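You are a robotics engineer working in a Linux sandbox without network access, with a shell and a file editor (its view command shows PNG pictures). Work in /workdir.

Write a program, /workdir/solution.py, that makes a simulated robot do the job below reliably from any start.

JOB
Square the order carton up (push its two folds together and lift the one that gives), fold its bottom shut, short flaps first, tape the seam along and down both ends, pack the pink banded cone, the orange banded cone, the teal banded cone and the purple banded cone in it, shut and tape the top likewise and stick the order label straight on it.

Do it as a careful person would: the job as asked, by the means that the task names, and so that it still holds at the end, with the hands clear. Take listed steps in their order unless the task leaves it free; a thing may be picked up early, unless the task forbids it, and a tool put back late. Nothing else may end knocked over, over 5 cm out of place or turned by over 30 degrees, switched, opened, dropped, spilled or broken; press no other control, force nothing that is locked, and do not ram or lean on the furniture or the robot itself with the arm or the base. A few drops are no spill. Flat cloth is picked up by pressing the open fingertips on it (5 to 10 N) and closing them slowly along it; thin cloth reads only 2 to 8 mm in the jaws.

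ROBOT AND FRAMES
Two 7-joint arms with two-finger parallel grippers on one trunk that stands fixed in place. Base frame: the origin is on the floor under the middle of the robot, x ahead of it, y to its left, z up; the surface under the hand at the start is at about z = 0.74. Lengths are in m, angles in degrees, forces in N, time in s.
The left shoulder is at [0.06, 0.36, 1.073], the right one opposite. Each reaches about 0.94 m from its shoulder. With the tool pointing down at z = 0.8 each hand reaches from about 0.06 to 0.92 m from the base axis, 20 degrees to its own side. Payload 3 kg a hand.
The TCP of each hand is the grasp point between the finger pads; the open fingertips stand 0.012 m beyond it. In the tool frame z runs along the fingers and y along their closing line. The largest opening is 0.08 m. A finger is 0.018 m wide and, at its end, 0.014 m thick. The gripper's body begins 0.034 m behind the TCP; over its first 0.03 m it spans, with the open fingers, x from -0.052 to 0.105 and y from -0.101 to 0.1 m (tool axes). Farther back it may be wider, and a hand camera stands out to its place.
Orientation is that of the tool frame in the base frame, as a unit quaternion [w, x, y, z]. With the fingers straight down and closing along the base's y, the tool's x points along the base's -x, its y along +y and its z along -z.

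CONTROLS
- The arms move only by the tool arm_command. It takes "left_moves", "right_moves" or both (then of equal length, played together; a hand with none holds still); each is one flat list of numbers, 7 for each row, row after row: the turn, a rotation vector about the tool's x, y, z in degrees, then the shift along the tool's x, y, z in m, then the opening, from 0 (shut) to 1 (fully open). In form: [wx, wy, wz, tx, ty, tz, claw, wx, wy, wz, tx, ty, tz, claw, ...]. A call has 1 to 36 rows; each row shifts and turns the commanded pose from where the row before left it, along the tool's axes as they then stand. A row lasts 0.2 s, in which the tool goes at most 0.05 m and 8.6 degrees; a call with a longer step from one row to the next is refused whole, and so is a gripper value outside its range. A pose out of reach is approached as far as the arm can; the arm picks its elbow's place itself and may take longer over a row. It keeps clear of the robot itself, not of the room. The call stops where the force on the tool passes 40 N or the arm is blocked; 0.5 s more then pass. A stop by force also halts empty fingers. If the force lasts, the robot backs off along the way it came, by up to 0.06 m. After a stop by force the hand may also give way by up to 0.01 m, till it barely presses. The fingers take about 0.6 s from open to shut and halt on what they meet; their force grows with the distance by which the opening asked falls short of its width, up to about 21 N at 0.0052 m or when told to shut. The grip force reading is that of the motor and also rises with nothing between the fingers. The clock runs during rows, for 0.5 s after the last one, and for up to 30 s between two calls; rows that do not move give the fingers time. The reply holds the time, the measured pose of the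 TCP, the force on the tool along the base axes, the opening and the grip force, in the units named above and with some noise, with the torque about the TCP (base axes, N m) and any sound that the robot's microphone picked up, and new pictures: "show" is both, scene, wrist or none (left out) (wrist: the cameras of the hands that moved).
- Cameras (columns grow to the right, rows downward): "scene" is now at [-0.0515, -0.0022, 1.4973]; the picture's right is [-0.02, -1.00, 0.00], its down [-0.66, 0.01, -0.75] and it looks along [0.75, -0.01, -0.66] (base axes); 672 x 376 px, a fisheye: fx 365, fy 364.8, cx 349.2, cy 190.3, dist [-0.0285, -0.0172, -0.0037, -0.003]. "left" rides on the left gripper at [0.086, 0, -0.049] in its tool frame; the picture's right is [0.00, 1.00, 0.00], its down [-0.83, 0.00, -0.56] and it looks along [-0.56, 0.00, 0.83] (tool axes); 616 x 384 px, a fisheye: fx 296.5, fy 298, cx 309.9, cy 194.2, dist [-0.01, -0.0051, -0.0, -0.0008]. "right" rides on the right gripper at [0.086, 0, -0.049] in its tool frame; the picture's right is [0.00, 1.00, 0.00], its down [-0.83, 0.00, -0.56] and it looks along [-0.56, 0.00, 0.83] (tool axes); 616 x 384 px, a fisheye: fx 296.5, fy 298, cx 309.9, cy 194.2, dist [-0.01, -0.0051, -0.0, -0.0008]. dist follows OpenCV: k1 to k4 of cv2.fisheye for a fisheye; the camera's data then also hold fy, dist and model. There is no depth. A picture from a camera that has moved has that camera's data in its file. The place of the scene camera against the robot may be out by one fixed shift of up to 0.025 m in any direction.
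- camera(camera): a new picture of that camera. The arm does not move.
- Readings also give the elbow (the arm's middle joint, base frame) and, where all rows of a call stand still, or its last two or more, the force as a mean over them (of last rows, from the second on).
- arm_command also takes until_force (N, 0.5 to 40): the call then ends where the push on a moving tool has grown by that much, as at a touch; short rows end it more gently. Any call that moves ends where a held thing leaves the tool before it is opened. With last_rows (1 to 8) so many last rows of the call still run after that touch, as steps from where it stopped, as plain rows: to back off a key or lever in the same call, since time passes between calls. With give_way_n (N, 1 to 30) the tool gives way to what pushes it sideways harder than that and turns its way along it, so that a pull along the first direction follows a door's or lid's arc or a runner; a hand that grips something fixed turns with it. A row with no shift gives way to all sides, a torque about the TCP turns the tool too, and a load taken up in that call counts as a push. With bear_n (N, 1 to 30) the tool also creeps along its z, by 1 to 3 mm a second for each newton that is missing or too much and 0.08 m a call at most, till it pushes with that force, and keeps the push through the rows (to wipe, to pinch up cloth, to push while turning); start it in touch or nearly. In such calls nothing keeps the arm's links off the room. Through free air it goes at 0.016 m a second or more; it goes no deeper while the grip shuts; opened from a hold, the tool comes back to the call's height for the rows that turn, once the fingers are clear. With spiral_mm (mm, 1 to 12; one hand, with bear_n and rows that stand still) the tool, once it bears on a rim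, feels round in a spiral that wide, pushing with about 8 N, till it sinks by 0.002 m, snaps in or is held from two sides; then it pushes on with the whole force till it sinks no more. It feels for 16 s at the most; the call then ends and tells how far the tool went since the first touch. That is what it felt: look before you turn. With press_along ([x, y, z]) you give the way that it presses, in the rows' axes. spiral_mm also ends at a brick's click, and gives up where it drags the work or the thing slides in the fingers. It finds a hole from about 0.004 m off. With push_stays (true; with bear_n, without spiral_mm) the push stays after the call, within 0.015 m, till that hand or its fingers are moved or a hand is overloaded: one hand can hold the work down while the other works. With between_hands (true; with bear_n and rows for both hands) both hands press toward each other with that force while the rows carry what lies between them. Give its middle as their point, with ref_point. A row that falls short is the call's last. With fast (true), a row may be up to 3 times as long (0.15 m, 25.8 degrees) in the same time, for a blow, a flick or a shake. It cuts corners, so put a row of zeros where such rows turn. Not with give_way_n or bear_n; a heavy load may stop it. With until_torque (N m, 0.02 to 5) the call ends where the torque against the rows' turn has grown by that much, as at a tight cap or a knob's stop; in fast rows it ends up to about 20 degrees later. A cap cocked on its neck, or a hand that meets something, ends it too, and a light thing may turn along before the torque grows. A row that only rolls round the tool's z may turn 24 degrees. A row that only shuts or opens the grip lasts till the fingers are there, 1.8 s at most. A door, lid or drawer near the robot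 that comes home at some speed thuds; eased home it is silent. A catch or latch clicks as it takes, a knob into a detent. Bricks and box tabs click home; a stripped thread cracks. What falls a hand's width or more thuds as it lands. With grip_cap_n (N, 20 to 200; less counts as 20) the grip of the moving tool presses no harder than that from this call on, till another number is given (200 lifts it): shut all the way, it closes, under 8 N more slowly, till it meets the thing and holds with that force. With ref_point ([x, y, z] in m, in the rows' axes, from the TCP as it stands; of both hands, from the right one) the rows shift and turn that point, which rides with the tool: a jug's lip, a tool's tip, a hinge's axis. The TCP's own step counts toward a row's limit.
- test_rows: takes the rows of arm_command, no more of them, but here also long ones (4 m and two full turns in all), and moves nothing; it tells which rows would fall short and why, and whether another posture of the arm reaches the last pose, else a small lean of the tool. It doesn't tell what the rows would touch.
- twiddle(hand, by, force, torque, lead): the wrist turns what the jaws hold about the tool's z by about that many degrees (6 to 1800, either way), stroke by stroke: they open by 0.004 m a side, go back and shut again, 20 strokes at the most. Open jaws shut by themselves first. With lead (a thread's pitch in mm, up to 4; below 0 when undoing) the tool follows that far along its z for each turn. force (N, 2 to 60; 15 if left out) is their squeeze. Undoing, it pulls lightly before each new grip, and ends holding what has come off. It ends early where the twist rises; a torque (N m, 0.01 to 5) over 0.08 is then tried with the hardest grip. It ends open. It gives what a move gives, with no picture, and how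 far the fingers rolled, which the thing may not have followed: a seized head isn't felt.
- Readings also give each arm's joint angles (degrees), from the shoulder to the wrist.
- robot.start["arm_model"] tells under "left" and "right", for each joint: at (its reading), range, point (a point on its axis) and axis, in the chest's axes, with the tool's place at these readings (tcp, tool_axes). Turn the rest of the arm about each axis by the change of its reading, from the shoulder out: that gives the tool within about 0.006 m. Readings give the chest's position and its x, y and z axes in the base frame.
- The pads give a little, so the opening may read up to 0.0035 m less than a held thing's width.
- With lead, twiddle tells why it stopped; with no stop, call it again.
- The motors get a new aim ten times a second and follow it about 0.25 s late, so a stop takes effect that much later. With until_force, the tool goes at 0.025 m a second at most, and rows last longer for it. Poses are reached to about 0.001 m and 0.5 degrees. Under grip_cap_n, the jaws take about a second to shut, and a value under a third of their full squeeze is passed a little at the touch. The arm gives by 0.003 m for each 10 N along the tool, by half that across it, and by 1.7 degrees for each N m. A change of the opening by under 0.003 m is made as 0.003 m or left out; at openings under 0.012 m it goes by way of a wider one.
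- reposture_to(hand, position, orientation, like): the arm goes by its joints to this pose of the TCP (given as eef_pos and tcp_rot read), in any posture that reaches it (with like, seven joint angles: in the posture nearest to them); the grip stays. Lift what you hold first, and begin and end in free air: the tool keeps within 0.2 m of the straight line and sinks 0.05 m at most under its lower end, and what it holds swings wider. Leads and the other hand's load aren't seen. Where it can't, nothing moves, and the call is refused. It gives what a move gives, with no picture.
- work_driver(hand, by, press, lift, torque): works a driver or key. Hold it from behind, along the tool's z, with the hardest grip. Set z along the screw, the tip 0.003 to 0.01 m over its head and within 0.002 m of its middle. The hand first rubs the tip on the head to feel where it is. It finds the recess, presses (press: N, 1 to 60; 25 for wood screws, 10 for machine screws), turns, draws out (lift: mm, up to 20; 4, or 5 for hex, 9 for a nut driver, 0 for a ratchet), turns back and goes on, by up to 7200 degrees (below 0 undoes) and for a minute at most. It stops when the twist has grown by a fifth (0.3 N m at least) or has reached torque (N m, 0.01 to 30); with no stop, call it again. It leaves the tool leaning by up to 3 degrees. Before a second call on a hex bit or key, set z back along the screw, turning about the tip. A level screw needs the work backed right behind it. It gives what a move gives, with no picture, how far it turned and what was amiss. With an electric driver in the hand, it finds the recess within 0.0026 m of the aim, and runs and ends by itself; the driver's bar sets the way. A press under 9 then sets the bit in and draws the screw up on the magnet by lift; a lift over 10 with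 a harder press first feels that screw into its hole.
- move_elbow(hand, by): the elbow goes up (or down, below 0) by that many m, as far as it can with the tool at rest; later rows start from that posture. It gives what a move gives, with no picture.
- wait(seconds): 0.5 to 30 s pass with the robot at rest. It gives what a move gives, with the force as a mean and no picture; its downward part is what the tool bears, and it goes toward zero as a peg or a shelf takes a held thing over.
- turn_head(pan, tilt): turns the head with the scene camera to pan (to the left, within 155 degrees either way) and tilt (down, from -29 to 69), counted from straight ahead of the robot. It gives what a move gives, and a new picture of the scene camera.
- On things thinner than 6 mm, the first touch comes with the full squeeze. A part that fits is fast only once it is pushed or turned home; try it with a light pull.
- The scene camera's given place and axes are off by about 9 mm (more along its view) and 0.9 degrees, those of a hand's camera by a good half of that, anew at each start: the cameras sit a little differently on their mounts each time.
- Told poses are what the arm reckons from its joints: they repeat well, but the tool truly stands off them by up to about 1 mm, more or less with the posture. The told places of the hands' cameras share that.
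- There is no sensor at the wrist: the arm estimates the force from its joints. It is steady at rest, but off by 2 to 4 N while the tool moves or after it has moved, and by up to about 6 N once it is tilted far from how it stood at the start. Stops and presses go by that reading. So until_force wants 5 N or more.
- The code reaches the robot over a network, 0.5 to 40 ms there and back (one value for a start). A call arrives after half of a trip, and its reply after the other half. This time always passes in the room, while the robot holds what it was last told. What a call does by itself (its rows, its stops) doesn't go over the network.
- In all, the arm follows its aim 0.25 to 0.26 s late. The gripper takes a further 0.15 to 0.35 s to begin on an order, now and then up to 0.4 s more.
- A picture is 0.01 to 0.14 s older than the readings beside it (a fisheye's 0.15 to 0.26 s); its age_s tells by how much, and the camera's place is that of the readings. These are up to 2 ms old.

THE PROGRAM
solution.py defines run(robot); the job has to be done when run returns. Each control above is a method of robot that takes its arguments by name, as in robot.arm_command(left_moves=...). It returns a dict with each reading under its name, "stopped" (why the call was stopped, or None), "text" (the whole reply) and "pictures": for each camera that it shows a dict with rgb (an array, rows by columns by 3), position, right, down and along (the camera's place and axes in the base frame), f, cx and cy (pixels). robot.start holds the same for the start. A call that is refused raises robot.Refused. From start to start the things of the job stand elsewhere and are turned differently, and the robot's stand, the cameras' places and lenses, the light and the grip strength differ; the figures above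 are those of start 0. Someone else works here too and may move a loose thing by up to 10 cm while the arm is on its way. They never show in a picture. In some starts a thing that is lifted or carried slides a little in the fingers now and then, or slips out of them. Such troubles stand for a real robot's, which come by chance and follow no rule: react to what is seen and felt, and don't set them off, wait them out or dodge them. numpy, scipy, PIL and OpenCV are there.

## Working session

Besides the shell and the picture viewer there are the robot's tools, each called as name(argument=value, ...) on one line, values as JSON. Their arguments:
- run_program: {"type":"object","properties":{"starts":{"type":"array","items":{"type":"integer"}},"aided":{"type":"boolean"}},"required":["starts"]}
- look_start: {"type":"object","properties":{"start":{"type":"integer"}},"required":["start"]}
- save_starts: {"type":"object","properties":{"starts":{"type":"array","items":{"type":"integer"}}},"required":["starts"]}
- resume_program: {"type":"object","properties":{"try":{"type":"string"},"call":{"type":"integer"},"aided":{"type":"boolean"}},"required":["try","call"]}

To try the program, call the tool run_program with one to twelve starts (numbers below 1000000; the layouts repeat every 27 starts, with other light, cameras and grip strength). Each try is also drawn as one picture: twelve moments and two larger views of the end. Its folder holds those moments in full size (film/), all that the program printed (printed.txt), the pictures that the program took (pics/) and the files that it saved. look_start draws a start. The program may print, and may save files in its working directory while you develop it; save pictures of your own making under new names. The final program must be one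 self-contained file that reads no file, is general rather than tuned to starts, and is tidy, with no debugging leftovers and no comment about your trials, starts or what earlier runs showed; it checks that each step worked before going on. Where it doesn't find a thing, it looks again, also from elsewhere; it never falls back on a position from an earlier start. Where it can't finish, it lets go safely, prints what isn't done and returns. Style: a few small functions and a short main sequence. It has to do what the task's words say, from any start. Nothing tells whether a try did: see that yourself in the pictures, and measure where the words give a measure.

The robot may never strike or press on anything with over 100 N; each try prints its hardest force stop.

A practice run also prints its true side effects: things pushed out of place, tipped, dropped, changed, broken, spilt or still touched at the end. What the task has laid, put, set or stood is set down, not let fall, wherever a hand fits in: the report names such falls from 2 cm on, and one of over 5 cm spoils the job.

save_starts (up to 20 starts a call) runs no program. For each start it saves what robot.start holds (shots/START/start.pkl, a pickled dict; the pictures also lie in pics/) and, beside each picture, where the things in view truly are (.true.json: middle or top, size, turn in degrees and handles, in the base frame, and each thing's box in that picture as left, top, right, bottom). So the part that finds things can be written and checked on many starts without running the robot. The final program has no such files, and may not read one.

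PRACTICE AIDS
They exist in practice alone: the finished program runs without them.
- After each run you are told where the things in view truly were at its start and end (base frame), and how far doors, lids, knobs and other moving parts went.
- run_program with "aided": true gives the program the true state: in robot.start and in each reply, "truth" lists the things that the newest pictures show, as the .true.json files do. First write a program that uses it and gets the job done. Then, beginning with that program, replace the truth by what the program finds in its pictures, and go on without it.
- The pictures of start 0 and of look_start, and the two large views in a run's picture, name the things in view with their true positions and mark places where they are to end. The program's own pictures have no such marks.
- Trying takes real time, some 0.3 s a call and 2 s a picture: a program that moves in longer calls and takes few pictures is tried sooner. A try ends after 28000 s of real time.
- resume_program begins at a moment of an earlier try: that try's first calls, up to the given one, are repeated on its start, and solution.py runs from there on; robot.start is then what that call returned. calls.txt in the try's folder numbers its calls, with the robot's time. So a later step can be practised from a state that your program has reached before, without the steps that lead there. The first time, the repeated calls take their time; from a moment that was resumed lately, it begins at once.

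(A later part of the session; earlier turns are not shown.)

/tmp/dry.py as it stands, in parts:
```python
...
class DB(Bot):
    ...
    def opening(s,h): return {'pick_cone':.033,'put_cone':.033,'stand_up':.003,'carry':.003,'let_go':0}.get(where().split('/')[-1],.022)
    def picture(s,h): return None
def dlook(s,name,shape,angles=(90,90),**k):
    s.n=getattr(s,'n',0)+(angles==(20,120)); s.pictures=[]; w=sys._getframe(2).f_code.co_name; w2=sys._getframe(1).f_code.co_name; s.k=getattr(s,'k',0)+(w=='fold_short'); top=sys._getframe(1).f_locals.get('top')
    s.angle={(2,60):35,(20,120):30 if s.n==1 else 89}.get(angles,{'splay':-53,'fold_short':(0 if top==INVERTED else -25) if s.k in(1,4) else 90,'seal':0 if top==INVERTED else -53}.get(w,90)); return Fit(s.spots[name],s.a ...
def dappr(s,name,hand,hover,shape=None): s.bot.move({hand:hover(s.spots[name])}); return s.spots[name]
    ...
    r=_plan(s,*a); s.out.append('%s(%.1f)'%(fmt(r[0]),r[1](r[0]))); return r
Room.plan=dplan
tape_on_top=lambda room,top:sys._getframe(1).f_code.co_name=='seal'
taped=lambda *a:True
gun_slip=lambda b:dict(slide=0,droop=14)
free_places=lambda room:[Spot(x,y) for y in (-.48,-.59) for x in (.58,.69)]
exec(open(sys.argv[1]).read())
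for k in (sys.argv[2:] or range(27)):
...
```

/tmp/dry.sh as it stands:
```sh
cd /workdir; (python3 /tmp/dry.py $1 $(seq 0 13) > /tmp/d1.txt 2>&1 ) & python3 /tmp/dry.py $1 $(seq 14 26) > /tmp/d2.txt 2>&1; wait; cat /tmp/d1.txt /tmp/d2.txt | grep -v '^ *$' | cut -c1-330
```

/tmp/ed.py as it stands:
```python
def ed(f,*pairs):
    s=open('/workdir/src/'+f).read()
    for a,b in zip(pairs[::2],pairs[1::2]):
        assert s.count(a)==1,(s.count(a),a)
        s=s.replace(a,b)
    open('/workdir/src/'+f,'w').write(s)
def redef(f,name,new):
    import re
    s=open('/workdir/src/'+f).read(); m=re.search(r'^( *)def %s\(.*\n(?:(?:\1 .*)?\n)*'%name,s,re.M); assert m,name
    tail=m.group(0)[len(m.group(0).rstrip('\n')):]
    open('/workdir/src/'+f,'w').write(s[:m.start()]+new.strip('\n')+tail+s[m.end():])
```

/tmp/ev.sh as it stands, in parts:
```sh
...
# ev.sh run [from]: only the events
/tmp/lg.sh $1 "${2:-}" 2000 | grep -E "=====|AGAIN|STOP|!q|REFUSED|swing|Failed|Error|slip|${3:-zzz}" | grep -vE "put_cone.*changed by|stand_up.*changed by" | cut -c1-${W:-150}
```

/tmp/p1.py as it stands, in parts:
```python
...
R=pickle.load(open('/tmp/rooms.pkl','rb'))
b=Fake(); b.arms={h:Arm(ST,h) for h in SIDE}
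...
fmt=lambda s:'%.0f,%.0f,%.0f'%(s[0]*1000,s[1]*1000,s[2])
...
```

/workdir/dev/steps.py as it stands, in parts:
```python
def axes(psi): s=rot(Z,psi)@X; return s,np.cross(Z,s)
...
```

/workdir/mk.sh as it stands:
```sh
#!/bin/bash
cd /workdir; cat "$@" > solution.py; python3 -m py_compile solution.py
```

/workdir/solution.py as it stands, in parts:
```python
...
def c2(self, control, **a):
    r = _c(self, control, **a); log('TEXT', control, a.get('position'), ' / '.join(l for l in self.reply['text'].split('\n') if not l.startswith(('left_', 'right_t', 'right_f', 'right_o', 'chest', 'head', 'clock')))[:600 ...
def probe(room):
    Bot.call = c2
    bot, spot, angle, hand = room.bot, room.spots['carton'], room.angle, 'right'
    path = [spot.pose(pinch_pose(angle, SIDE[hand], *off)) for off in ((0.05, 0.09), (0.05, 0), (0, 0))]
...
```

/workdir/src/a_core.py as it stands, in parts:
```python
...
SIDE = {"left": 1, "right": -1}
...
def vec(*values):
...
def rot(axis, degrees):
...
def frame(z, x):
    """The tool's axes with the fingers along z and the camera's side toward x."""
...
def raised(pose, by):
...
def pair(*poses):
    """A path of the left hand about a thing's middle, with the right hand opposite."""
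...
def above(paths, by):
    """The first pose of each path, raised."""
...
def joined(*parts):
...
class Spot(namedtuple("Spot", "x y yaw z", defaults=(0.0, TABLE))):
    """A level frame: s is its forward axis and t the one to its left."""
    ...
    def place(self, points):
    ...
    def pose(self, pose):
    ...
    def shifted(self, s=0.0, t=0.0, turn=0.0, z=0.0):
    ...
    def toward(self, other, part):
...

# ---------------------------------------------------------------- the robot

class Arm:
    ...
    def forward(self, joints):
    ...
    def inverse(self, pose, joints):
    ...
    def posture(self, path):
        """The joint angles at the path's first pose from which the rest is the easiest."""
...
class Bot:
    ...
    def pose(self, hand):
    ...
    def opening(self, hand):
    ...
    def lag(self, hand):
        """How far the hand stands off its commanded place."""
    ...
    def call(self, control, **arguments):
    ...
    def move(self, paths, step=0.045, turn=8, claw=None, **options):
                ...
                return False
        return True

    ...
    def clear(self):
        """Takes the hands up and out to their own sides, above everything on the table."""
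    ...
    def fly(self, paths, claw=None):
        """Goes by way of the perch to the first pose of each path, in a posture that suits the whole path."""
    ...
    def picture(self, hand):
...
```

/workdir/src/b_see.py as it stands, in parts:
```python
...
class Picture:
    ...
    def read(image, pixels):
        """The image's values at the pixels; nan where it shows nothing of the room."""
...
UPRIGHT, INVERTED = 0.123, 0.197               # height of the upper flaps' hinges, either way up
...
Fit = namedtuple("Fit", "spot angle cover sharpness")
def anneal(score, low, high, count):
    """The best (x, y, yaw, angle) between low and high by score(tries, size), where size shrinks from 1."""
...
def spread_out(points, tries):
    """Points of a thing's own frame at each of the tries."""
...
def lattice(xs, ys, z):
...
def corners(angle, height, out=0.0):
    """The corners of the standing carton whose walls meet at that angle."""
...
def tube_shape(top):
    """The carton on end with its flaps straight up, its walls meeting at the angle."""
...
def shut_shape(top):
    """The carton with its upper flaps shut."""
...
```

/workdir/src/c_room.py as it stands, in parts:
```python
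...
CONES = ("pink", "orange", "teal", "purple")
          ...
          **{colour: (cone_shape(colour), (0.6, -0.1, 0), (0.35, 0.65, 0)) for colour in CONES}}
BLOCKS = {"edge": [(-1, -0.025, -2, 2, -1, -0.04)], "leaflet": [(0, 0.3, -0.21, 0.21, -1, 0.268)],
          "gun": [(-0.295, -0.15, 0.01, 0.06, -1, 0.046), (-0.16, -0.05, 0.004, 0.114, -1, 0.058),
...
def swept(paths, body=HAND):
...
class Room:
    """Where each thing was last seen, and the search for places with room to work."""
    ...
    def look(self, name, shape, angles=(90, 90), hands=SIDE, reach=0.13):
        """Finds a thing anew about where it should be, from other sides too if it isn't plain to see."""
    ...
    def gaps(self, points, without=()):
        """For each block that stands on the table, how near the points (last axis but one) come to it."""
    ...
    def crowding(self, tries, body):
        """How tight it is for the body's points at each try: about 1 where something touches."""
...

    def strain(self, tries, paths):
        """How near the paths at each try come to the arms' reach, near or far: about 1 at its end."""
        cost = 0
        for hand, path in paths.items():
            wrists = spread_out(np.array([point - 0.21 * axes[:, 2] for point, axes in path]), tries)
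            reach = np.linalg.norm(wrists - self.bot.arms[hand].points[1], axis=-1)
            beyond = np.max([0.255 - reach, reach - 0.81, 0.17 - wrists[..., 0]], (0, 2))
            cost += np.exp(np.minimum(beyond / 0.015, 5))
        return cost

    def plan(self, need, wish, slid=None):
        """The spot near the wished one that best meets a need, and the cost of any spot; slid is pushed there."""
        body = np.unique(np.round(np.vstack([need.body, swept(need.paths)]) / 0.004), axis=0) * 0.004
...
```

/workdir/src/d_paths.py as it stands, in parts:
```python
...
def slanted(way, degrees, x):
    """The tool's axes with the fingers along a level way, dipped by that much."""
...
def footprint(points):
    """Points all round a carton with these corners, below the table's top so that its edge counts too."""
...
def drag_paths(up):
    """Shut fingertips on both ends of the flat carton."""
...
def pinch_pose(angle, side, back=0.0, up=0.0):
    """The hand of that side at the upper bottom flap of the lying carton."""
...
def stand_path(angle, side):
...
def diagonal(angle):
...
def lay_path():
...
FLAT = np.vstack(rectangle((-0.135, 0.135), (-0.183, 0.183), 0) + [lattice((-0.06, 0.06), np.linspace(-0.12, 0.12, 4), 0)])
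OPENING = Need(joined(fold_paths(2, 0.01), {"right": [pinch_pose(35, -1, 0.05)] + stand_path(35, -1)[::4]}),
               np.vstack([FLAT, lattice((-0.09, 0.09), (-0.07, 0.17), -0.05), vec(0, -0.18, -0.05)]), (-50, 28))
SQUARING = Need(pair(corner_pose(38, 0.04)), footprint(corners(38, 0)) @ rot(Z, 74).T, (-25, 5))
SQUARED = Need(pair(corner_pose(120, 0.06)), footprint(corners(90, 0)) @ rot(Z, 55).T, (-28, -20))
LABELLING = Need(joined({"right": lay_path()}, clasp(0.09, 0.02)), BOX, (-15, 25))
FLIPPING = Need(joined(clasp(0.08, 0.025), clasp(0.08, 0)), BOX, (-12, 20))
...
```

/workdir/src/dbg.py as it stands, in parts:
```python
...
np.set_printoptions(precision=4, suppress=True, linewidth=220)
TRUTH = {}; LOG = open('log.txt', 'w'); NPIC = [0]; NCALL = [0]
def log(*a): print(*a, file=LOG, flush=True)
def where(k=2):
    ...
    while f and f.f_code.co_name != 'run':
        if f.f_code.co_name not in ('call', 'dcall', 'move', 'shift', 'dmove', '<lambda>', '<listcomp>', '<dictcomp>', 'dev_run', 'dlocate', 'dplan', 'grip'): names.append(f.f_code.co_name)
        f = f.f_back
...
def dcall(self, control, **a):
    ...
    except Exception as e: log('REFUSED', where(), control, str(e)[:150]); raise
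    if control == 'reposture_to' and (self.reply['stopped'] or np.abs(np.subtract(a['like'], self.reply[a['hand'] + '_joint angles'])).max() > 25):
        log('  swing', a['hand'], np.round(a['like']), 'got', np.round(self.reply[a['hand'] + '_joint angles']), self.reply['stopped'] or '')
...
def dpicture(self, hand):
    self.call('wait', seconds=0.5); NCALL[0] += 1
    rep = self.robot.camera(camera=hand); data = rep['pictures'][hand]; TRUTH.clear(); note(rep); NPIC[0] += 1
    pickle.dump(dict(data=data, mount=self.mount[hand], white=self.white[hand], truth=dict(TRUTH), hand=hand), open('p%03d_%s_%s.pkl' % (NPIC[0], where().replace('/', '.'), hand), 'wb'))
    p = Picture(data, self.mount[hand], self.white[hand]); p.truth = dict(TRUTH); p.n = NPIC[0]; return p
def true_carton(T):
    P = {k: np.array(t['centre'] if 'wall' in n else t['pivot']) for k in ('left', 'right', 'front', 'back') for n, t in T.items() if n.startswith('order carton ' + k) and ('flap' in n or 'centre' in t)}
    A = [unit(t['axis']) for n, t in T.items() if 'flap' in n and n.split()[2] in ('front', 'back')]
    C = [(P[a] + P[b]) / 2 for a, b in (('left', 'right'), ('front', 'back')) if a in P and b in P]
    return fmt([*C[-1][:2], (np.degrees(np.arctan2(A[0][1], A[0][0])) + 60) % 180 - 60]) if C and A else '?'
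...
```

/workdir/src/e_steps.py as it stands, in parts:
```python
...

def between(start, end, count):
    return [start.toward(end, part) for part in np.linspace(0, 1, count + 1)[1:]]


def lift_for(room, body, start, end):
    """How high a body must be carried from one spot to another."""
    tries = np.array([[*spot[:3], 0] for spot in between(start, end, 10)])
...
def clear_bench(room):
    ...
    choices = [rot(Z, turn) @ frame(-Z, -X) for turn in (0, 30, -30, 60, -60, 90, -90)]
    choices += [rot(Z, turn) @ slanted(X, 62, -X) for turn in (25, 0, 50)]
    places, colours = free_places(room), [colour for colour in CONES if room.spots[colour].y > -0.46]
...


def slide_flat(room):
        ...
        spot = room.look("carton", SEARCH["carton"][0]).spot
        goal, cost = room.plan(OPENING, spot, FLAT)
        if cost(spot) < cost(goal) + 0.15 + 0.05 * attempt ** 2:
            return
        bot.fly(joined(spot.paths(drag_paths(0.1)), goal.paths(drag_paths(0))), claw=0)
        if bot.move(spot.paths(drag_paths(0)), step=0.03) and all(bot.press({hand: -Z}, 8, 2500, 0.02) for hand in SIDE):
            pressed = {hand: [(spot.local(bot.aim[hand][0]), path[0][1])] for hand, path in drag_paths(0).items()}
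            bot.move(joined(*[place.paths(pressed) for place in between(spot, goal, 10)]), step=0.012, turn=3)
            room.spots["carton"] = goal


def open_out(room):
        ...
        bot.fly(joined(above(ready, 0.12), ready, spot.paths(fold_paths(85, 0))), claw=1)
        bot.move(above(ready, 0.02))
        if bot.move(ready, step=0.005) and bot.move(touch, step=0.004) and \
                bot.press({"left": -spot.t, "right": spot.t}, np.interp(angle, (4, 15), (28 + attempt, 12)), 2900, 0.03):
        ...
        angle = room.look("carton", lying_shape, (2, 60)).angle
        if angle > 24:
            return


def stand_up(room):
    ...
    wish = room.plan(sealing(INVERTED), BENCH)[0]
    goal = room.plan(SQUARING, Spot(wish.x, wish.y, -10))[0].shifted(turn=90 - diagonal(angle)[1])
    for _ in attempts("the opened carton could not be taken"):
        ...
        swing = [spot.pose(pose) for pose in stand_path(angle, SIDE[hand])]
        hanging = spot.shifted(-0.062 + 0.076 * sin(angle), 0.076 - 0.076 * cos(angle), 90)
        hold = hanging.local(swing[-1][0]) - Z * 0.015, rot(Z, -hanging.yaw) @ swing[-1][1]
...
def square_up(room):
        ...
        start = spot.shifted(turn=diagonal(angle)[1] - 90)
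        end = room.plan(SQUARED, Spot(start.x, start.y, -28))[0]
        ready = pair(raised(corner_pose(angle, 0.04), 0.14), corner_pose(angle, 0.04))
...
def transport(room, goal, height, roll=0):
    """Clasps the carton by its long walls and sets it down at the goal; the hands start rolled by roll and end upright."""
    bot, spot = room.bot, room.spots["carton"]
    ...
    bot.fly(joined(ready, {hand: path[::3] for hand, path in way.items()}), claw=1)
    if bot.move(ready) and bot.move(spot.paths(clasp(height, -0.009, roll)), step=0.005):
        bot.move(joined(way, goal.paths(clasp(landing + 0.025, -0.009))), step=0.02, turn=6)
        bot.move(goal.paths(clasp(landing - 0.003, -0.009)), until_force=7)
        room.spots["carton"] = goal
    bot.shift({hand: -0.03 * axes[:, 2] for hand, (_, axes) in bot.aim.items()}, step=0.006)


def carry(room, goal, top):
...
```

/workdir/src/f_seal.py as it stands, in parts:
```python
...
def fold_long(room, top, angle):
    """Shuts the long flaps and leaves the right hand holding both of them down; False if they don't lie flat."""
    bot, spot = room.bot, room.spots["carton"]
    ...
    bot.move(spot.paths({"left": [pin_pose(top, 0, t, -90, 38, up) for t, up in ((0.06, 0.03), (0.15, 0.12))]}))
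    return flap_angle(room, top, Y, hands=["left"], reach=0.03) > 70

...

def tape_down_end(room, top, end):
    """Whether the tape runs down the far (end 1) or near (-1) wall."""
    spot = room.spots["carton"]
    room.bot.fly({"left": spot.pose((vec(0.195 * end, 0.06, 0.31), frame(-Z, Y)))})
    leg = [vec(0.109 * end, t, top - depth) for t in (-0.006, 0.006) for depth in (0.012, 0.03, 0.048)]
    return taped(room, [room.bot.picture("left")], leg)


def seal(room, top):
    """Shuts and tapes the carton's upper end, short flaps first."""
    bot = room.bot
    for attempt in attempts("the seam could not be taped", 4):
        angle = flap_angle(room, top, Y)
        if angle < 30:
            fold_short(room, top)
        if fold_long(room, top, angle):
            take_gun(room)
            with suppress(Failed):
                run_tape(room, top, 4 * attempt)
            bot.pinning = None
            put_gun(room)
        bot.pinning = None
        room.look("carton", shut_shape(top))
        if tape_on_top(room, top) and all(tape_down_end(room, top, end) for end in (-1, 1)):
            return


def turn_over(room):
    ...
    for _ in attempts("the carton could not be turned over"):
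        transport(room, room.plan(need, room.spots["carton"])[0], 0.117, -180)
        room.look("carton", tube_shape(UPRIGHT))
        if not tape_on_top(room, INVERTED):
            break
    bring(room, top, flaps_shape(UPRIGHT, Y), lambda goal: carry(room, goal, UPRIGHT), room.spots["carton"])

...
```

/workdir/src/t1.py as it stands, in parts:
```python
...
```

```bash
cd /workdir; cat > /tmp/e1.py <<'E'
exec(open('/tmp/ed.py').read())
redef('a_core.py','move','''
    def move(self, paths, step=0.045, turn=8, claw=None, again=True, **options):
        """Plays a pose or a list of poses for each hand named; False if that was stopped."""
        paths = {hand: path if isinstance(path, list) else [path] for hand, path in paths.items()}
        if claw is not None:
            self.claw.update(dict.fromkeys(paths, claw))
        rows = self.rows(paths, step, turn)
        moves = {hand + "_moves": [float(v) for row, _ in rows[hand][:36] for v in row] for hand in rows}
        free = self.call("arm_command", **moves, **options)
        astray = [hand for hand in rows if not free or hand + " hand out of reach" in self.reply["text"]]
        self.aim.update({hand: self.pose(hand) if hand in astray else rows[hand][:36][-1][1] for hand in rows})
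        rest = {hand: [pose for _, pose in rows[hand][36:]] for hand in rows}
        if free and any(rest.values()):
            return self.move(rest, step, turn, **options)
        if free and astray and again:
            return self.move({hand: path[-1] for hand, path in paths.items()}, step, turn, again=False, **options)
        return free
''')
redef('c_room.py','plan','''
    def plan(self, need, wish):
        """The spot near the wished one that best meets a need, and the cost of any spot."""
        body = np.unique(np.round(np.vstack([need.body, swept(need.paths)]) / 0.004), axis=0) * 0.004

        def cost(tries):
            total = self.crowding(tries, body) + self.strain(tries, need.paths)
            total += 0.3 * ((tries[:, 2] - np.mean(need.yaws)) / np.ptp(need.yaws) * 2) ** 4
            return total + np.linalg.norm((tries[:, :3] - wish[:3]) / [0.5, 0.5, 150], axis=1)

        best = anneal(lambda tries, _: -cost(tries), vec(0.38, -0.2, need.yaws[0], 0), vec(0.7, 0.21, need.yaws[1], 0), 4000)
        return Spot(*best[:3]), lambda spot: cost(vec(*spot[:3], 0)[None])[0]

    def route(self, body, start, goal):
        """Spots on the way from start to goal, bent so that the body slides clear of everything."""
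        line, parts = np.array(between(start, goal, 10))[:, None], np.linspace(0.1, 1, 10)[:, None, None]

        def ways(bends):
            return line + 4 * parts * (1 - parts) * bends

        def score(bends, _):
            tight = self.crowding(ways(bends).reshape(-1, 4), body).reshape(10, -1).mean(0)
            return -tight - np.linalg.norm(bends / [0.5, 0.5, 150, 1], axis=1)

        return [Spot(*way[0]) for way in ways(anneal(score, -vec(0.1, 0.1, 20, 0), vec(0.1, 0.1, 20, 0), 500))]
''')
ed('e_steps.py','''def between(start, end, count):
    return [start.toward(end, part) for part in np.linspace(0, 1, count + 1)[1:]]


''','',
'room.plan(OPENING, spot, FLAT)','room.plan(OPENING, spot)',
'''        bot.fly(joined(spot.paths(drag_paths(0.1)), goal.paths(drag_paths(0))), claw=0)
        if bot.move(spot.paths(drag_paths(0)), step=0.03) and''','''        way = room.route(np.vstack([FLAT, lattice([-0.03], (-0.15, 0.15), -0.05)]), spot, goal)
        bot.fly(joined(spot.paths(drag_paths(0.1)), goal.paths(drag_paths(0))), claw=0)
        if bot.move(spot.paths(drag_paths(0)), step=0.03) and''',
'for place in between(spot, goal, 10)]), step=0.012','for place in way]), step=0.012',
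'''        bot.move(above(ready, 0.02))
        if bot.move(ready, step=0.005) and''','''        bot.move(above(ready, 0.008), step=0.03)
        if bot.move(ready, step=0.001) and''',
'if angle > 24:','if angle > 19:',
'spot.shifted(-0.062 + 0.076','spot.shifted(-0.04 + 0.076',
'''Clasps the carton by its long walls and sets it down at the goal; the hands start rolled by roll and end upright."""''',
'''Clasps the carton by its long walls and sets it down at the goal; False if it could not be clasped.

    The hands start rolled by roll and end upright."""''',
'''    if bot.move(ready) and bot.move(spot.paths(clasp(height, -0.009, roll)), step=0.005):
''','''    clasped = bot.move(ready) and bot.move(spot.paths(clasp(height, -0.009, roll)), step=0.005) and \\
        (bot.lag("left") - bot.lag("right")) @ spot.t > 0.008
    if clasped:
''',
'''in bot.aim.items()}, step=0.006)
''','''in bot.aim.items()}, step=0.006)
    return clasped
''')
ed('a_core.py','''# ---------------------------------------------------------------- the robot
''','''def between(start, end, count):
    return [start.toward(end, part) for part in np.linspace(0, 1, count + 1)[1:]]


# ---------------------------------------------------------------- the robot
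''')
ed('d_paths.py','''SQUARING = Need(pair(corner_pose(38, 0.04)), footprint(corners(38, 0)) @ rot(Z, 74).T, (-25, 5))''',
'''SQUARING = Need(pair(corner_pose(22, 0.04)),
                np.vstack([footprint(corners(22, 0)) @ rot(Z, 81).T, (footprint(corners(120, 0)) + 0.06 * Z) @ rot(Z, 46).T]), (-25, 5))''',
'pinch_pose(35, -1, 0.05)] + stand_path(35, -1)','pinch_pose(23, -1, 0.05)] + stand_path(23, -1)')
ed('f_seal.py','''leaves the right hand holding both of them down; False if they don't lie flat.''','''leaves the right hand holding both of them down; False if something was in the way.''',
'''    return flap_angle(room, top, Y, hands=["left"], reach=0.03) > 70''','''    return True''')
redef('f_seal.py','tape_down_end','''
def tape_down_end(room, top, end):
    """Whether the tape runs down the far (end 1) or near (-1) wall; its gloss can hide it from one side."""
    spot, pictures = room.spots["carton"], []
    leg = [vec(0.109 * end, t, top - depth) for t in (-0.006, 0.006) for depth in (0.012, 0.03, 0.048)]
    for s, t, up in ((0.195, 0.01, 0.03), (0.21, 0.06, 0.1), (0.18, -0.01, 0.01)):
        view = spot.pose((vec(s * end, t, top + up), frame(-Z, Y)))
        room.bot.fly({"left": [raised(view, 0.1), view]}, claw=0.1)
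        room.bot.move({"left": view})
        pictures.append(room.bot.picture("left"))
        if taped(room, pictures, leg):
            return True
    return False
''')
redef('f_seal.py','seal','''
def seal(room, top):
    """Shuts and tapes the carton's upper end, short flaps first."""
    bot, begun = room.bot, False
    for attempt in attempts("the seam could not be taped", 4):
        angle = 40 if begun else flap_angle(room, top, Y)
        if angle < 30:
            fold_short(room, top)
        if fold_long(room, top, angle) and (begun or flap_angle(room, top, Y, hands=["left"], reach=0.03) > 70):
            take_gun(room)
            with suppress(Failed):
                run_tape(room, top, 4 * attempt)
            bot.pinning, begun = None, True
            put_gun(room)
            room.look("carton", shut_shape(top))
            if tape_on_top(room, top) and all(tape_down_end(room, top, end) for end in (-1, 1)):
                return
        bot.pinning = None
''')
ed('f_seal.py','''        transport(room, room.plan(need, room.spots["carton"])[0], 0.117, -180)
        room.look("carton", tube_shape(UPRIGHT))
        if not tape_on_top(room, INVERTED):
            break
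''','''        if transport(room, room.plan(need, room.spots["carton"])[0], 0.117, -180):
            break
        room.look("carton", shut_shape(INVERTED))
''')
ed('dbg.py',"'dplan', 'grip')","'dplan', 'grip', '<genexpr>')",
"    if control == 'reposture_to' and","    for l in self.reply['text'].split('\\n'):\n        if 'out of reach' in l: log('  SHORT', where(), l[:6], l[l.find('row'):][:110])\n    if control == 'reposture_to' and",
"rep = self.robot.camera(camera=hand); data = rep['pictures'][hand]; TRUTH.clear(); note(rep); NPIC[0] += 1\n",
"""rep = self.robot.camera(camera=hand); data = rep['pictures'][hand]; TRUTH.clear(); note(rep); NPIC[0] += 1
    for n, t in TRUTH.items():
        if n in ('order label', 'label feeder', 'red tape gun') or 'banded cone' in n:
            v = vec(*t['centre'], t.get('yaw', 0) / 1000 * ('cone' not in n), t.get('tilt', 0) / 1000) * 1000
            if n in SEEN and np.abs(v - SEEN[n]).max() > 4 and not (n == 'red tape gun' and self.opening('left') < .03): log('  MOVED', where(), n, np.round(SEEN[n]), np.round(v))
            if not (n == 'red tape gun' and self.opening('left') < .03): SEEN[n] = v
""","TRUTH = {};","TRUTH = {}; SEEN = {};")
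E
python3 /tmp/e1.py; grep -n "transport |" runs/074_start10[15]/log.txt | cut -c1-190 | head -8; sed -i 's/swing|Failed/swing|SHORT|MOVED (.*(label|gun)|Failed/; s/MOVED (\.\*(label|gun)/MOVED.*(label|gun)/' /tmp/ev.sh; cat /tmp/ev.sh
```

```text
runs/074_start101/log.txt:182:[344 599] turn_over/transport | l 533,171,858 e0,-1,-1 a0 F1,0,2 o80 | r 567,-53,859 e0,1,0 a0 F-1,0,-1 o80 
runs/074_start101/log.txt:183:[345 601] turn_over/transport | l 538,149,858 e0,8,-1 a0 F0,16,4 o80 | r 566,-31,858 e3,-8,0 a0 F-1,-15,-1 o80 
runs/074_start101/log.txt:184:[347 612] turn_over/transport | l 470,75,845 e2,8,-1 a0 F2,17,1 o80 | r 477,-107,845 e2,-8,-1 a0 F-2,-17,-1 o80 
runs/074_start101/log.txt:185:[348 613] turn_over/transport | l 470,76,825 e2,9,6 a1 F1,1,4 o80 | r 476,-107,824 e1,-8,5 a0 F-1,-1,1 o80 STOP stopped in row 1 (left hand): the force on the t
runs/074_start101/log.txt:186:[349 615] turn_over/transport | l 469,105,828 e0,0,0 a0 F4,-1,2 o80 | r 478,-137,827 e0,0,0 a0 F0,0,-2 o80 
runs/074_start101/log.txt:288:[558 987] bring/transport | l 459,98,832 e0,0,0 a1 F4,-1,4 o80 | r 456,-130,832 e0,-1,0 a0 F0,-2,0 o80 
runs/074_start101/log.txt:289:[559 989] bring/transport | l 460,75,831 e1,8,-1 a0 F3,17,6 o80 | r 458,-107,831 e1,-9,-1 a0 F-2,-18,1 o80 
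runs/074_start101/log.txt:290:[560 994] bring/transport | l 460,116,856 e2,9,-1 a0 F5,18,1 o80 | r 458,-67,855 e1,-8,-2 a0 F-2,-18,-3 o80 
#!/bin/bash
# ev.sh run [from]: only the events
/tmp/lg.sh $1 "${2:-}" 2000 | grep -E "=====|AGAIN|STOP|!q|REFUSED|swing|SHORT|MOVED.*(label|gun)|Failed|Error|slip|${3:-zzz}" | grep -vE "put_cone.*changed by|stand_up.*changed by" | cut -c1-${W:-150}
```

```bash
cd /workdir; sed -i 's/claw=0.1)/claw=0)/' src/f_seal.py; python3 - <<'E'
s=open('/tmp/dry.py').read()
s=s.replace("    def picture(s,h)","    def lag(s,h): return Y*SIDE[h]*.008\n    def picture(s,h)")
s=s.replace("Room.plan=dplan\n","""Room.plan=dplan
_route=Room.route
def droute(s,body,a,b):
    w=_route(s,body,a,b); G=s.gaps(spread_out(body,np.array(w)),CONES); s.out.append('[route %.0f %.0f]'%(G[0].min()*1000,G[1:].min()*1000)); return w
Room.route=droute
""").replace("(2,60):35,(20,120):30 if","(2,60):23,(20,120):21 if")
open('/tmp/dry.py','w').write(s)
E
cat /tmp/map.py | head -5; time bash /tmp/dry.sh src/t1.py
```

```text
def room_map(S,name,extra=()):
    im=np.full((230,300,3),255,np.uint8); px=lambda p:np.int32(np.c_[(0.6-p[:,1])*300,(0.97-p[:,0])*300])
    for n,bl in BLOCKS.items():
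        for s0,s1,t0,t1,top,sl in bl: cv2.fillPoly(im,[px(Spot(*S[n]).place([[s0,t0,0],[s1,t0,0],[s1,t1,0],[s0,t1,0]]))],{'edge':(220,220,220),'gun':(0,0,220),'label':(60,60,60),'leaflet':(150,200,200)}.get(n,(255,150,255)))
    for spot,(a,b),c in [(Spot(*S['carton']),(.135,.183),(180,220,255))]+list(extra): cv2.polylines(im,[px(spot.place([[a,b,0],[-a,b,0],[-a,-b,0],[a,-b,0]]))],True,c,1,cv2.LINE_AA)
0 523,47,-32(0.3) [route 40 21] 523,47,-32(0.1) 551,75,11(0.2) 551,75,-10(0.0) 553,75,-25(0.0) FAILED the seam could not be taped 
1 514,71,-37(0.6) [route 27 18] 514,71,-37(0.2) 548,54,13(0.2) 548,54,-10(0.0) 550,55,-25(0.0) FAILED the seam could not be taped 
2 491,51,-30(0.5) [route 40 14] 491,51,-30(0.1) 546,60,10(0.2) 546,60,-10(0.0) 545,60,-25(0.0) FAILED the seam could not be taped 
3 574,19,-11(0.4) [route 40 5] 574,19,-11(0.0) 560,60,10(0.2) 560,60,-10(0.0) 584,61,-25(0.1) FAILED the seam could not be taped 
4 527,-128,-12(0.5) [route 40 17] 527,-128,-12(0.1) 527,5,9(0.2) 527,5,-10(0.0) 540,5,-25(0.1) FAILED the seam could not be taped 
5 568,-2,-28(0.2) [route 40 17] 568,-2,-28(0.1) 545,64,9(0.1) 545,64,-10(0.0) 551,64,-25(0.0) FAILED the seam could not be taped 
6 539,-14,-8(0.4) [route 40 22] 539,-14,-8(0.1) 551,66,11(0.1) 551,66,-10(0.0) 553,66,-25(0.0) FAILED the seam could not be taped 
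7 611,-121,-12(0.3) [route 40 19] 611,-121,-12(0.0) 604,123,16(1.4) 599,22,-13(0.2) 636,22,-24(0.1) FAILED the seam could not be taped 
      begin_bottom/fold_short l reach 469; fly/clear<begin_bottom/fold_short l reach 568; fly/clear<bring/carry l reach 568; fly/clear<seal/fold_long r reach 18
8 619,-1,-20(0.3) [route 40 17] 619,-1,-20(0.1) 566,67,11(0.2) 566,67,-10(0.0) 586,67,-25(0.1) FAILED the seam could not be taped 
9 577,-38,-30(0.2) [route 40 13] 577,-38,-30(0.1) 563,49,9(0.3) 563,49,-10(0.0) 589,49,-25(0.1) FAILED the seam could not be taped 
10 453,98,-39(0.8) [route 13 10] 453,98,-39(0.5) 492,51,-1(0.6) 490,53,-10(0.0) 501,72,-24(0.1) FAILED the seam could not be taped 
11 525,-111,-17(0.5) [route 40 10] 525,-111,-17(0.1) 538,22,12(0.2) 538,21,-10(0.0) 547,21,-25(0.0) FAILED the seam could not be taped 
12 423,35,-40(0.6) [route 36 13] 423,35,-40(0.3) 425,-104,5(0.5) 422,-81,-6(0.1) 484,-16,-23(0.2) FAILED the seam could not be taped 
      pick_cone/fly r reach 43; pick_cone/dappr r reach 66; clear_bench/pick_cone r reach 66; clear_bench/put_cone r reach 40
13 470,124,-36(0.5) [route 40 13] 470,124,-36(0.1) 433,-73,5(0.5) 400,-68,-6(0.1) 447,-180,-23(0.3) FAILED the seam could not be taped 
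      fold_short/fly r reach 38; begin_bottom/fold_short r reach 111
14 605,25,-9(0.4) [route 40 9] 605,24,-9(0.1) 611,114,16(0.7) 611,114,-10(0.0) 636,112,-24(0.1) FAILED the seam could not be taped 
      fly/clear<stand_up r reach 9; fly/clear<seal/fold_long r reach 50
15 516,9,-41(0.7) [route 19 15] 516,9,-41(0.3) 521,69,1(0.3) 521,69,-10(0.0) 540,70,-25(0.1) FAILED the seam could not be taped 
16 567,-6,-10(0.3) [route 40 19] 567,-6,-10(0.0) 566,66,11(0.2) 566,66,-10(0.0) 588,66,-25(0.1) FAILED the seam could not be taped 
17 536,55,-26(0.3) [route 40 23] 536,55,-26(0.0) 546,64,9(0.1) 546,64,-10(0.0) 549,64,-25(0.0) FAILED the seam could not be taped 
18 437,122,-40(0.5) [route 39 11] 437,122,-40(0.2) 428,-83,5(0.5) 380,-93,-6(0.1) 444,-191,-23(0.3) FAILED the seam could not be taped 
      fold_short/fly r reach 47; begin_bottom/fold_short r reach 129
19 623,29,-32(0.4) [route 35 17] 623,29,-32(0.1) 609,95,15(0.9) 609,95,-10(0.0) 639,93,-23(0.1) FAILED the seam could not be taped 
20 510,77,-33(0.5) [route 32 20] 510,78,-33(0.2) 544,58,9(0.2) 544,58,-10(0.0) 547,59,-25(0.0) FAILED the seam could not be taped 
21 521,73,-29(0.4) [route 40 21] 521,73,-29(0.1) 551,64,11(0.2) 551,63,-10(0.0) 553,65,-25(0.0) FAILED the seam could not be taped 
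22 516,-31,-34(0.5) [route 33 13] 516,-31,-34(0.2) 530,45,6(0.2) 530,46,-10(0.0) 543,46,-25(0.1) FAILED the seam could not be taped 
23 472,70,-31(0.4) [route 40 10] 472,70,-31(0.1) 431,-52,12(0.5) 423,-50,-8(0.0) 477,8,-23(0.2) FAILED the seam could not be taped 
24 554,17,-22(0.3) [route 40 25] 554,17,-22(0.0) 547,64,10(0.1) 547,64,-10(0.0) 550,64,-25(0.0) FAILED the seam could not be taped 
25 546,13,-21(0.5) [route 40 17] 546,13,-21(0.0) 546,58,9(0.1) 546,58,-10(0.0) 549,58,-25(0.0) FAILED the seam could not be taped 
26 473,104,-32(0.1) 460,-49,5(0.4) 422,-47,-7(0.1) 454,-135,-23(0.3) FAILED the seam could not be taped 
      begin_bottom/fold_short r reach 48
real	2m14.475s
user	4m1.350s
sys	0m9.883s
```

```bash
cd /workdir; cat > /tmp/q3.py <<'E'
exec(open('/tmp/p1.py').read().split("if __name__")[0])
A=b.arms['right']; print(A.limits)
for q4 in (24,30,40,50,140,150,160,166,170,174):
    t,T,P,ax=A.forward(vec(0,0,0,q4,0,60,0)); 
    # wrist centre: nearest point between axes 5 and 6
    M=np.c_[ax[4],-ax[5]]; k=np.linalg.lstsq(M,P[5]-P[4],rcond=None)[0]; W=P[4]+ax[4]*k[0]
    v=t-W; print(q4,'W-S %.3f'%np.linalg.norm(W-P[1]),'along %.3f'%(v@T[:,2]),'perp %.3f'%np.linalg.norm(v-T[:,2]*(v@T[:,2])),P[1])
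E
python3 /tmp/q3.py
```

```text
[[-160.  160.]
 [ -95.   95.]
 [-160.  160.]
 [  10.  170.]
 [-160.  160.]
 [ -29.  175.]
 [-205.  115.]]
24 W-S 0.719 along 0.207 perp 0.088 [ 0.0601 -0.36    1.073 ]
30 W-S 0.719 along 0.207 perp 0.088 [ 0.0601 -0.36    1.073 ]
40 W-S 0.715 along 0.207 perp 0.088 [ 0.0601 -0.36    1.073 ]
50 W-S 0.705 along 0.207 perp 0.088 [ 0.0601 -0.36    1.073 ]
140 W-S 0.400 along 0.207 perp 0.088 [ 0.0601 -0.36    1.073 ]
150 W-S 0.347 along 0.207 perp 0.088 [ 0.0601 -0.36    1.073 ]
160 W-S 0.292 along 0.207 perp 0.088 [ 0.0601 -0.36    1.073 ]
166 W-S 0.258 along 0.207 perp 0.088 [ 0.0601 -0.36    1.073 ]
170 W-S 0.235 along 0.207 perp 0.088 [ 0.0601 -0.36    1.073 ]
174 W-S 0.213 along 0.207 perp 0.088 [ 0.0601 -0.36    1.073 ]
```

```bash
cd /workdir; cat > /tmp/e1.py <<'E'
exec(open('/tmp/ed.py').read())
redef('c_room.py','strain','''
    def strain(self, tries, paths):
        """How near the paths at each try come to the arms' reach, near or far: about 1 at its end."""
        cost = 0
        for hand, path in paths.items():
            tips, wrists = (spread_out(np.array([point - back * axes[:, 2] for point, axes in path]), tries) for back in (0, 0.207))
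            arms, fingers = wrists - self.bot.arms[hand].points[1], (tips - wrists) / 0.207
            reach = np.hypot((arms * fingers).sum(-1), np.linalg.norm(np.cross(arms, fingers), axis=-1) - 0.088)
            beyond = np.max([0.215 - reach, reach - 0.725, 0.17 - wrists[..., 0]], (0, 2))
            cost += np.exp(np.minimum(beyond / 0.015, 5))
        return cost
''')
s=open('/workdir/src/d_paths.py').read()
a=s.index('SQUARING = Need'); b=s.index('LABELLING =')
s=s[:a]+s[b:]
s+='''

SQUARING_TURN = 15               # the carton is turned to the right by this much while it is squared


def squaring():
    """In the frame that has the squared carton's diagonal along t."""
    start, square = Spot(0, 0, SQUARING_TURN, 0), Spot(0, 0, 90 - diagonal(90)[1], 0)
    thin, wide = (Spot(0, 0, 90 - diagonal(angle)[1], 0).place(footprint(corners(angle, 0))) for angle in (22, 125))
    paths = joined(start.paths(pair(corner_pose(22, 0.04))), pair(corner_pose(80, 0.04)),
                   square.paths(pair(raised(short_pose(INVERTED, 0, 1, 0.012), 0.035), short_pose(INVERTED, 170, 1))))
    return Need(paths, np.vstack([start.place(thin), start.place(wide) + 0.06 * Z, wide + 0.06 * Z, square.place(BOX)]), (-35, -10))
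'''
open('/workdir/src/d_paths.py','w').write(s)
ed('e_steps.py',"room.plan(SQUARING, Spot(wish.x, wish.y, -10))[0].shifted(turn=90 - diagonal(angle)[1])","room.plan(squaring(), Spot(wish.x, wish.y, -25))[0].shifted(turn=SQUARING_TURN + 90 - diagonal(angle)[1])",
"room.plan(SQUARED, Spot(start.x, start.y, -28))","room.plan(squaring(), Spot(start.x, start.y, -25))")
s=open('/tmp/dry.py').read()
s=s.replace("; return Fit(s.spots[name],s.angle,1,1)","; return Fit(s.spots[name],90 if 'reach' in k else s.angle,1,1)")
open('/tmp/dry.py','w').write(s)
E
python3 /tmp/e1.py; time bash /tmp/dry.sh src/t1.py | sed -E 's/^([0-9]+) [^]]*\] /\1 /'
```

```text
0 523,47,-32(0.1) 554,45,11(0.3) 554,45,-25(0.0) 502,-16,1(0.5) 522,7,8(0.2) 502,11,0(0.3) 
1 514,71,-37(0.2) 552,41,14(0.3) 552,41,-25(0.0) 496,-17,1(0.8) 529,31,13(0.3) 510,120,7(0.5) 
      turn_over/transport r gap:label 0; bring/transport r gap:label -4
2 491,51,-30(0.1) 552,44,7(0.3) 552,44,-25(0.0) 552,45,-25(0.0) 463,-40,5(0.5) 478,-27,11(0.1) 474,88,10(0.3) 
      turn_over/transport r gap:label 3; seal/fold_short l gap:label 3
3 574,19,-11(0.0) 562,60,9(0.2) 580,64,-23(0.1) 580,64,-25(0.0) 559,65,9(0.2) 562,70,10(0.2) 570,124,12(0.2) 
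4 526,-129,-12(0.1) 527,5,10(0.2) 542,-0,-21(0.1) 545,-2,-22(0.1) 511,-18,12(0.4) 521,-9,12(0.2) 519,-45,12(0.2) 
5 568,-2,-28(0.1) 568,71,11(0.2) 569,71,-25(0.0) 519,-19,10(0.5) 528,-2,12(0.1) 536,84,10(0.4) 
6 538,-15,-7(0.1) 562,60,10(0.1) 562,60,-25(0.0) 520,-20,12(0.3) 520,-19,12(0.1) 522,-10,11(0.2) 
7 611,-121,-12(0.0) 603,123,16(1.4) 624,21,-15(0.5) 624,18,-15(0.3) 607,48,20(1.8) 607,98,15(0.9) 624,52,2(0.3) 
      turn_over/transport l gap:gun -7; fly/clear<splay l reach 566; fly/clear<pack/put_cone l reach 567; bring/transport l gap:gun -1
8 619,-1,-20(0.1) 566,67,10(0.2) 582,69,-24(0.1) 582,69,-25(0.0) 566,73,15(0.3) 569,80,13(0.2) 568,73,15(0.1) 
9 577,-38,-30(0.1) 563,49,9(0.3) 583,45,-22(0.1) 583,45,-25(0.1) 555,19,13(0.7) 567,79,11(0.3) 569,85,2(0.3) 
10 453,98,-39(0.5) 460,13,14(1.4) 490,60,-18(0.2) 501,97,-22(0.1) 404,-30,9(4.3) 486,31,17(0.6) 462,145,-6(0.8) 
      turn_over/transport r gap:label -4; seal/fold_long r gap:label -5; bring/transport r gap:label -31
11 524,-111,-17(0.1) 539,21,12(0.2) 548,13,-23(0.1) 551,12,-24(0.0) 511,-25,13(0.6) 525,-5,12(0.2) 526,-20,6(0.2) 
      take_label/fly r reach 105; take_label/dappr r reach 100; stick_label/take_label r reach 101
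12 423,34,-40(0.3) 425,-102,4(0.5) 474,-26,-14(0.4) 483,-4,-15(0.2) 421,-62,5(0.6) 424,-63,5(0.4) 426,72,9(0.5) 
      pick_cone/fly r reach 43; pick_cone/dappr r reach 66; clear_bench/pick_cone r reach 66; clear_bench/put_cone r reach 40; seal/fold_short l gap:label 3
13 469,122,-35(0.1) 432,-77,7(0.4) 488,56,-16(0.4) 508,89,-19(0.1) 414,-82,3(0.6) 425,157,12(0.6) 
      splay r reach 10; seal/fold_short r reach 13; seal/fold_short l gap:label 3
14 605,25,-9(0.1) 612,120,16(0.7) 629,129,-19(0.2) 630,135,-19(0.1) 604,107,14(1.7) 609,127,16(0.7) 620,125,5(0.3) 
      fly/clear<stand_up r reach 538; turn_over/transport l gap:gun -0
15 516,9,-41(0.3) 526,13,2(0.4) 542,8,-22(0.1) 546,7,-23(0.1) 502,39,-4(2.2) 504,-26,2(0.4) 512,72,-6(0.7) 
      turn_over/transport l gap:gun -0; bring/transport r gap:label -4
16 567,-7,-10(0.0) 566,68,10(0.2) 583,70,-24(0.1) 583,70,-25(0.0) 562,43,15(0.4) 567,53,14(0.2) 567,36,15(0.2) 
17 536,55,-26(0.0) 560,60,10(0.2) 560,60,-25(0.0) 516,6,6(0.3) 520,5,9(0.1) 513,74,13(0.3) 
18 437,120,-40(0.2) 428,-86,6(0.5) 498,98,-18(0.4) 504,108,-23(0.1) 407,-87,2(1.3) 428,8,14(1.1) 422,166,10(0.6) 
      seal/fold_short l gap:label 5; fold_long/fly l reach 10; run_tape/fly l reach 66; run_tape/roll l reach 66; bring/transport r gap:label -4
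19 622,29,-32(0.1) 609,98,14(0.9) 630,101,-18(0.2) 632,102,-18(0.2) 597,74,11(1.8) 616,153,19(0.8) 619,141,1(0.4) 
      fly/clear<stand_up r reach 43; fly/clear<<genexpr>/tape_down_end l reach 596; fly/clear<pack/put_cone r reach 32; bring/transport l gap:gun 2
20 510,77,-33(0.2) 552,43,8(0.3) 552,43,-25(0.0) 491,-21,-0(1.0) 532,21,13(0.3) 512,121,2(0.4) 
      turn_over/transport r gap:label -2; bring/transport r gap:label -4
21 521,74,-29(0.1) 562,58,10(0.2) 562,58,-25(0.0) 510,2,3(0.5) 513,-2,5(0.2) 523,128,6(0.4) 
      seal/fold_short l gap:label 5
22 516,-31,-34(0.2) 542,43,3(0.3) 544,43,-25(0.0) 545,43,-25(0.0) 498,-1,5(1.0) 510,-6,2(0.3) 513,26,-3(0.3) 
23 472,69,-31(0.1) 431,-51,11(0.5) 501,24,-17(0.3) 506,37,-18(0.1) 423,-32,10(0.5) 439,-18,12(0.3) 421,122,8(0.4) 
      seal/fold_short l gap:label 3; run_tape/fly l reach 14; run_tape/roll l reach 14
24 554,17,-22(0.0) 558,59,8(0.2) 558,59,-25(0.0) 540,41,11(0.2) 542,35,12(0.1) 522,109,11(0.2) 
25 546,13,-21(0.0) 562,59,10(0.1) 562,59,-25(0.0) 515,-4,8(0.3) 518,1,8(0.1) 517,-5,6(0.1) 
26 473,103,-32(0.1) 451,-47,12(0.4) 502,65,-17(0.3) 503,71,-20(0.1) 428,-44,10(0.3) 439,163,10(0.6) 
      seal/fold_short l gap:label 3
real	3m42.976s
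user	6m47.836s
sys	0m18.463s
```

```bash
cd /workdir; cat > /tmp/e1.py <<'E'
exec(open('/tmp/ed.py').read())
ed('c_room.py','"edge": [(-1, -0.025,','"edge": [(-1, -0.045,','0.215 - reach','0.222 - reach')
ed('d_paths.py','lattice((-0.09, 0.09), (-0.07, 0.17), -0.05), vec(0, -0.18, -0.05)','lattice((-0.11, 0.09), (-0.07, 0.17), -0.05), vec(-0.02, -0.19, -0.05)')
ed('e_steps.py','lattice([-0.03], (-0.15, 0.15), -0.05)','lattice([-0.05], (-0.15, 0.15), -0.05)')
E
python3 /tmp/e1.py; cat > /tmp/q3.py <<'E'
exec(open('/tmp/p1.py').read().split("if __name__")[0])
def tr(h,path):
    A=b.arms[h]; q=vec(*A.posture(path))
    for p in path[:4]:
        q,e=A.inverse(p,q); print('   ',np.round(p[0]*1000),np.round(q),'%.0f'%(e*1000))
end=vec(-0.053, 0, 0.082)
for k in ('11','4','7'):
  S=Spot(*R[k]['label']); print(k)
  path=[label_pose(end + off, 35) for off in (Z * 0.1 - X * 0.06, -X * 0.05, 0)]
  P=S.paths({'right':path})['right']; tr('right',[(vec(.5,S.y,1.18),P[0][1])]+P+Spot(.526,-.02,6).paths({'right':lay_path()})['right'])
for k in R: print(k,[fmt(R[k][c]) for c in CONES if R[k][c][0]<.4],end='; ')
E
python3 /tmp/q3.py
```

```text
11
    [ 500. -316. 1180.] [ -20.  -30.   15.  136. -146.  -20.   49.] 0
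    [ 606. -353.  922.] [  -7.    9.    8.  135. -160.   20.   78.] 100
    [ 616. -350.  822.] [  -7.   24.    7.  133. -160.   33.   75.] 97
    [ 663. -333.  822.] [  -7.   29.    9.  123. -160.   29.   71.] 77
4
    [ 500. -272. 1180.] [ 14. -38.   2. 153. -65.  33. -17.] 0
    [ 603. -266.  922.] [  12.    9.    1.  137. -120.   33.   45.] 0
    [ 613. -267.  822.] [  13.   25.    1.  132. -130.   39.   58.] 0
    [ 663. -269.  822.] [  12.   30.   -0.  122. -128.   36.   54.] 0
7
    [ 500. -354. 1180.] [  7. -40.  -2. 154. -66.  33. -17.] 0
    [ 672. -331.  922.] [   5.   17.    1.  126. -113.   32.   38.] 0
    [ 682. -333.  822.] [   6.   32.    1.  120. -123.   37.   51.] 0
    [ 731. -343.  822.] [   4.   37.    0.  110. -120.   33.   46.] 0
10 []; 12 ['352,-333,0', '393,-178,0']; 13 ['391,-250,0']; 2 []; 23 ['340,-104,0']; 25 []; 26 ['329,-174,0', '347,-80,0']; 6 []; 0 ['384,-120,0']; 1 []; 3 []; 4 []; 5 []; 7 []; 8 []; 9 []; 11 []; 14 []; 15 []; 16 []; 17 []; 18 ['364,-31,0', '369,-171,0']; 19 []; 20 ['394,-83,0']; 21 []; 22 []; 24 []; 
```

```bash
cd /workdir; cat > /tmp/e1.py <<'E'
exec(open('/tmp/ed.py').read())
ed('e_steps.py',"for turn in (25, 0, 50)]","for turn in (25, 0, 50)] + [slanted(-X, 68, -X)]")
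E
python3 /tmp/e1.py; python3 /tmp/dry.py src/t1.py 12 10; ./mk.sh src/[a-z]_*.py src/dbg.py src/t1.py
```

```text
12 424,32,-39(0.6) [route 40 13] 424,32,-39(0.3) 423,-101,4(0.5) 476,-29,-14(0.4) 484,-5,-15(0.2) 420,-61,5(0.6) 422,-60,5(0.4) 403,-23,8(0.4) 
      seal/fold_short l gap:label 3
10 452,95,-38(0.9) [route 16 11] 452,95,-38(0.5) 449,10,17(1.3) 486,61,-16(0.3) 498,93,-19(0.1) 418,-31,5(3.5) 485,30,18(0.7) 439,190,-2(0.6) 
      turn_over/transport r gap:label -4; seal/fold_long r gap:label -5; bring/transport r gap:label -31
```

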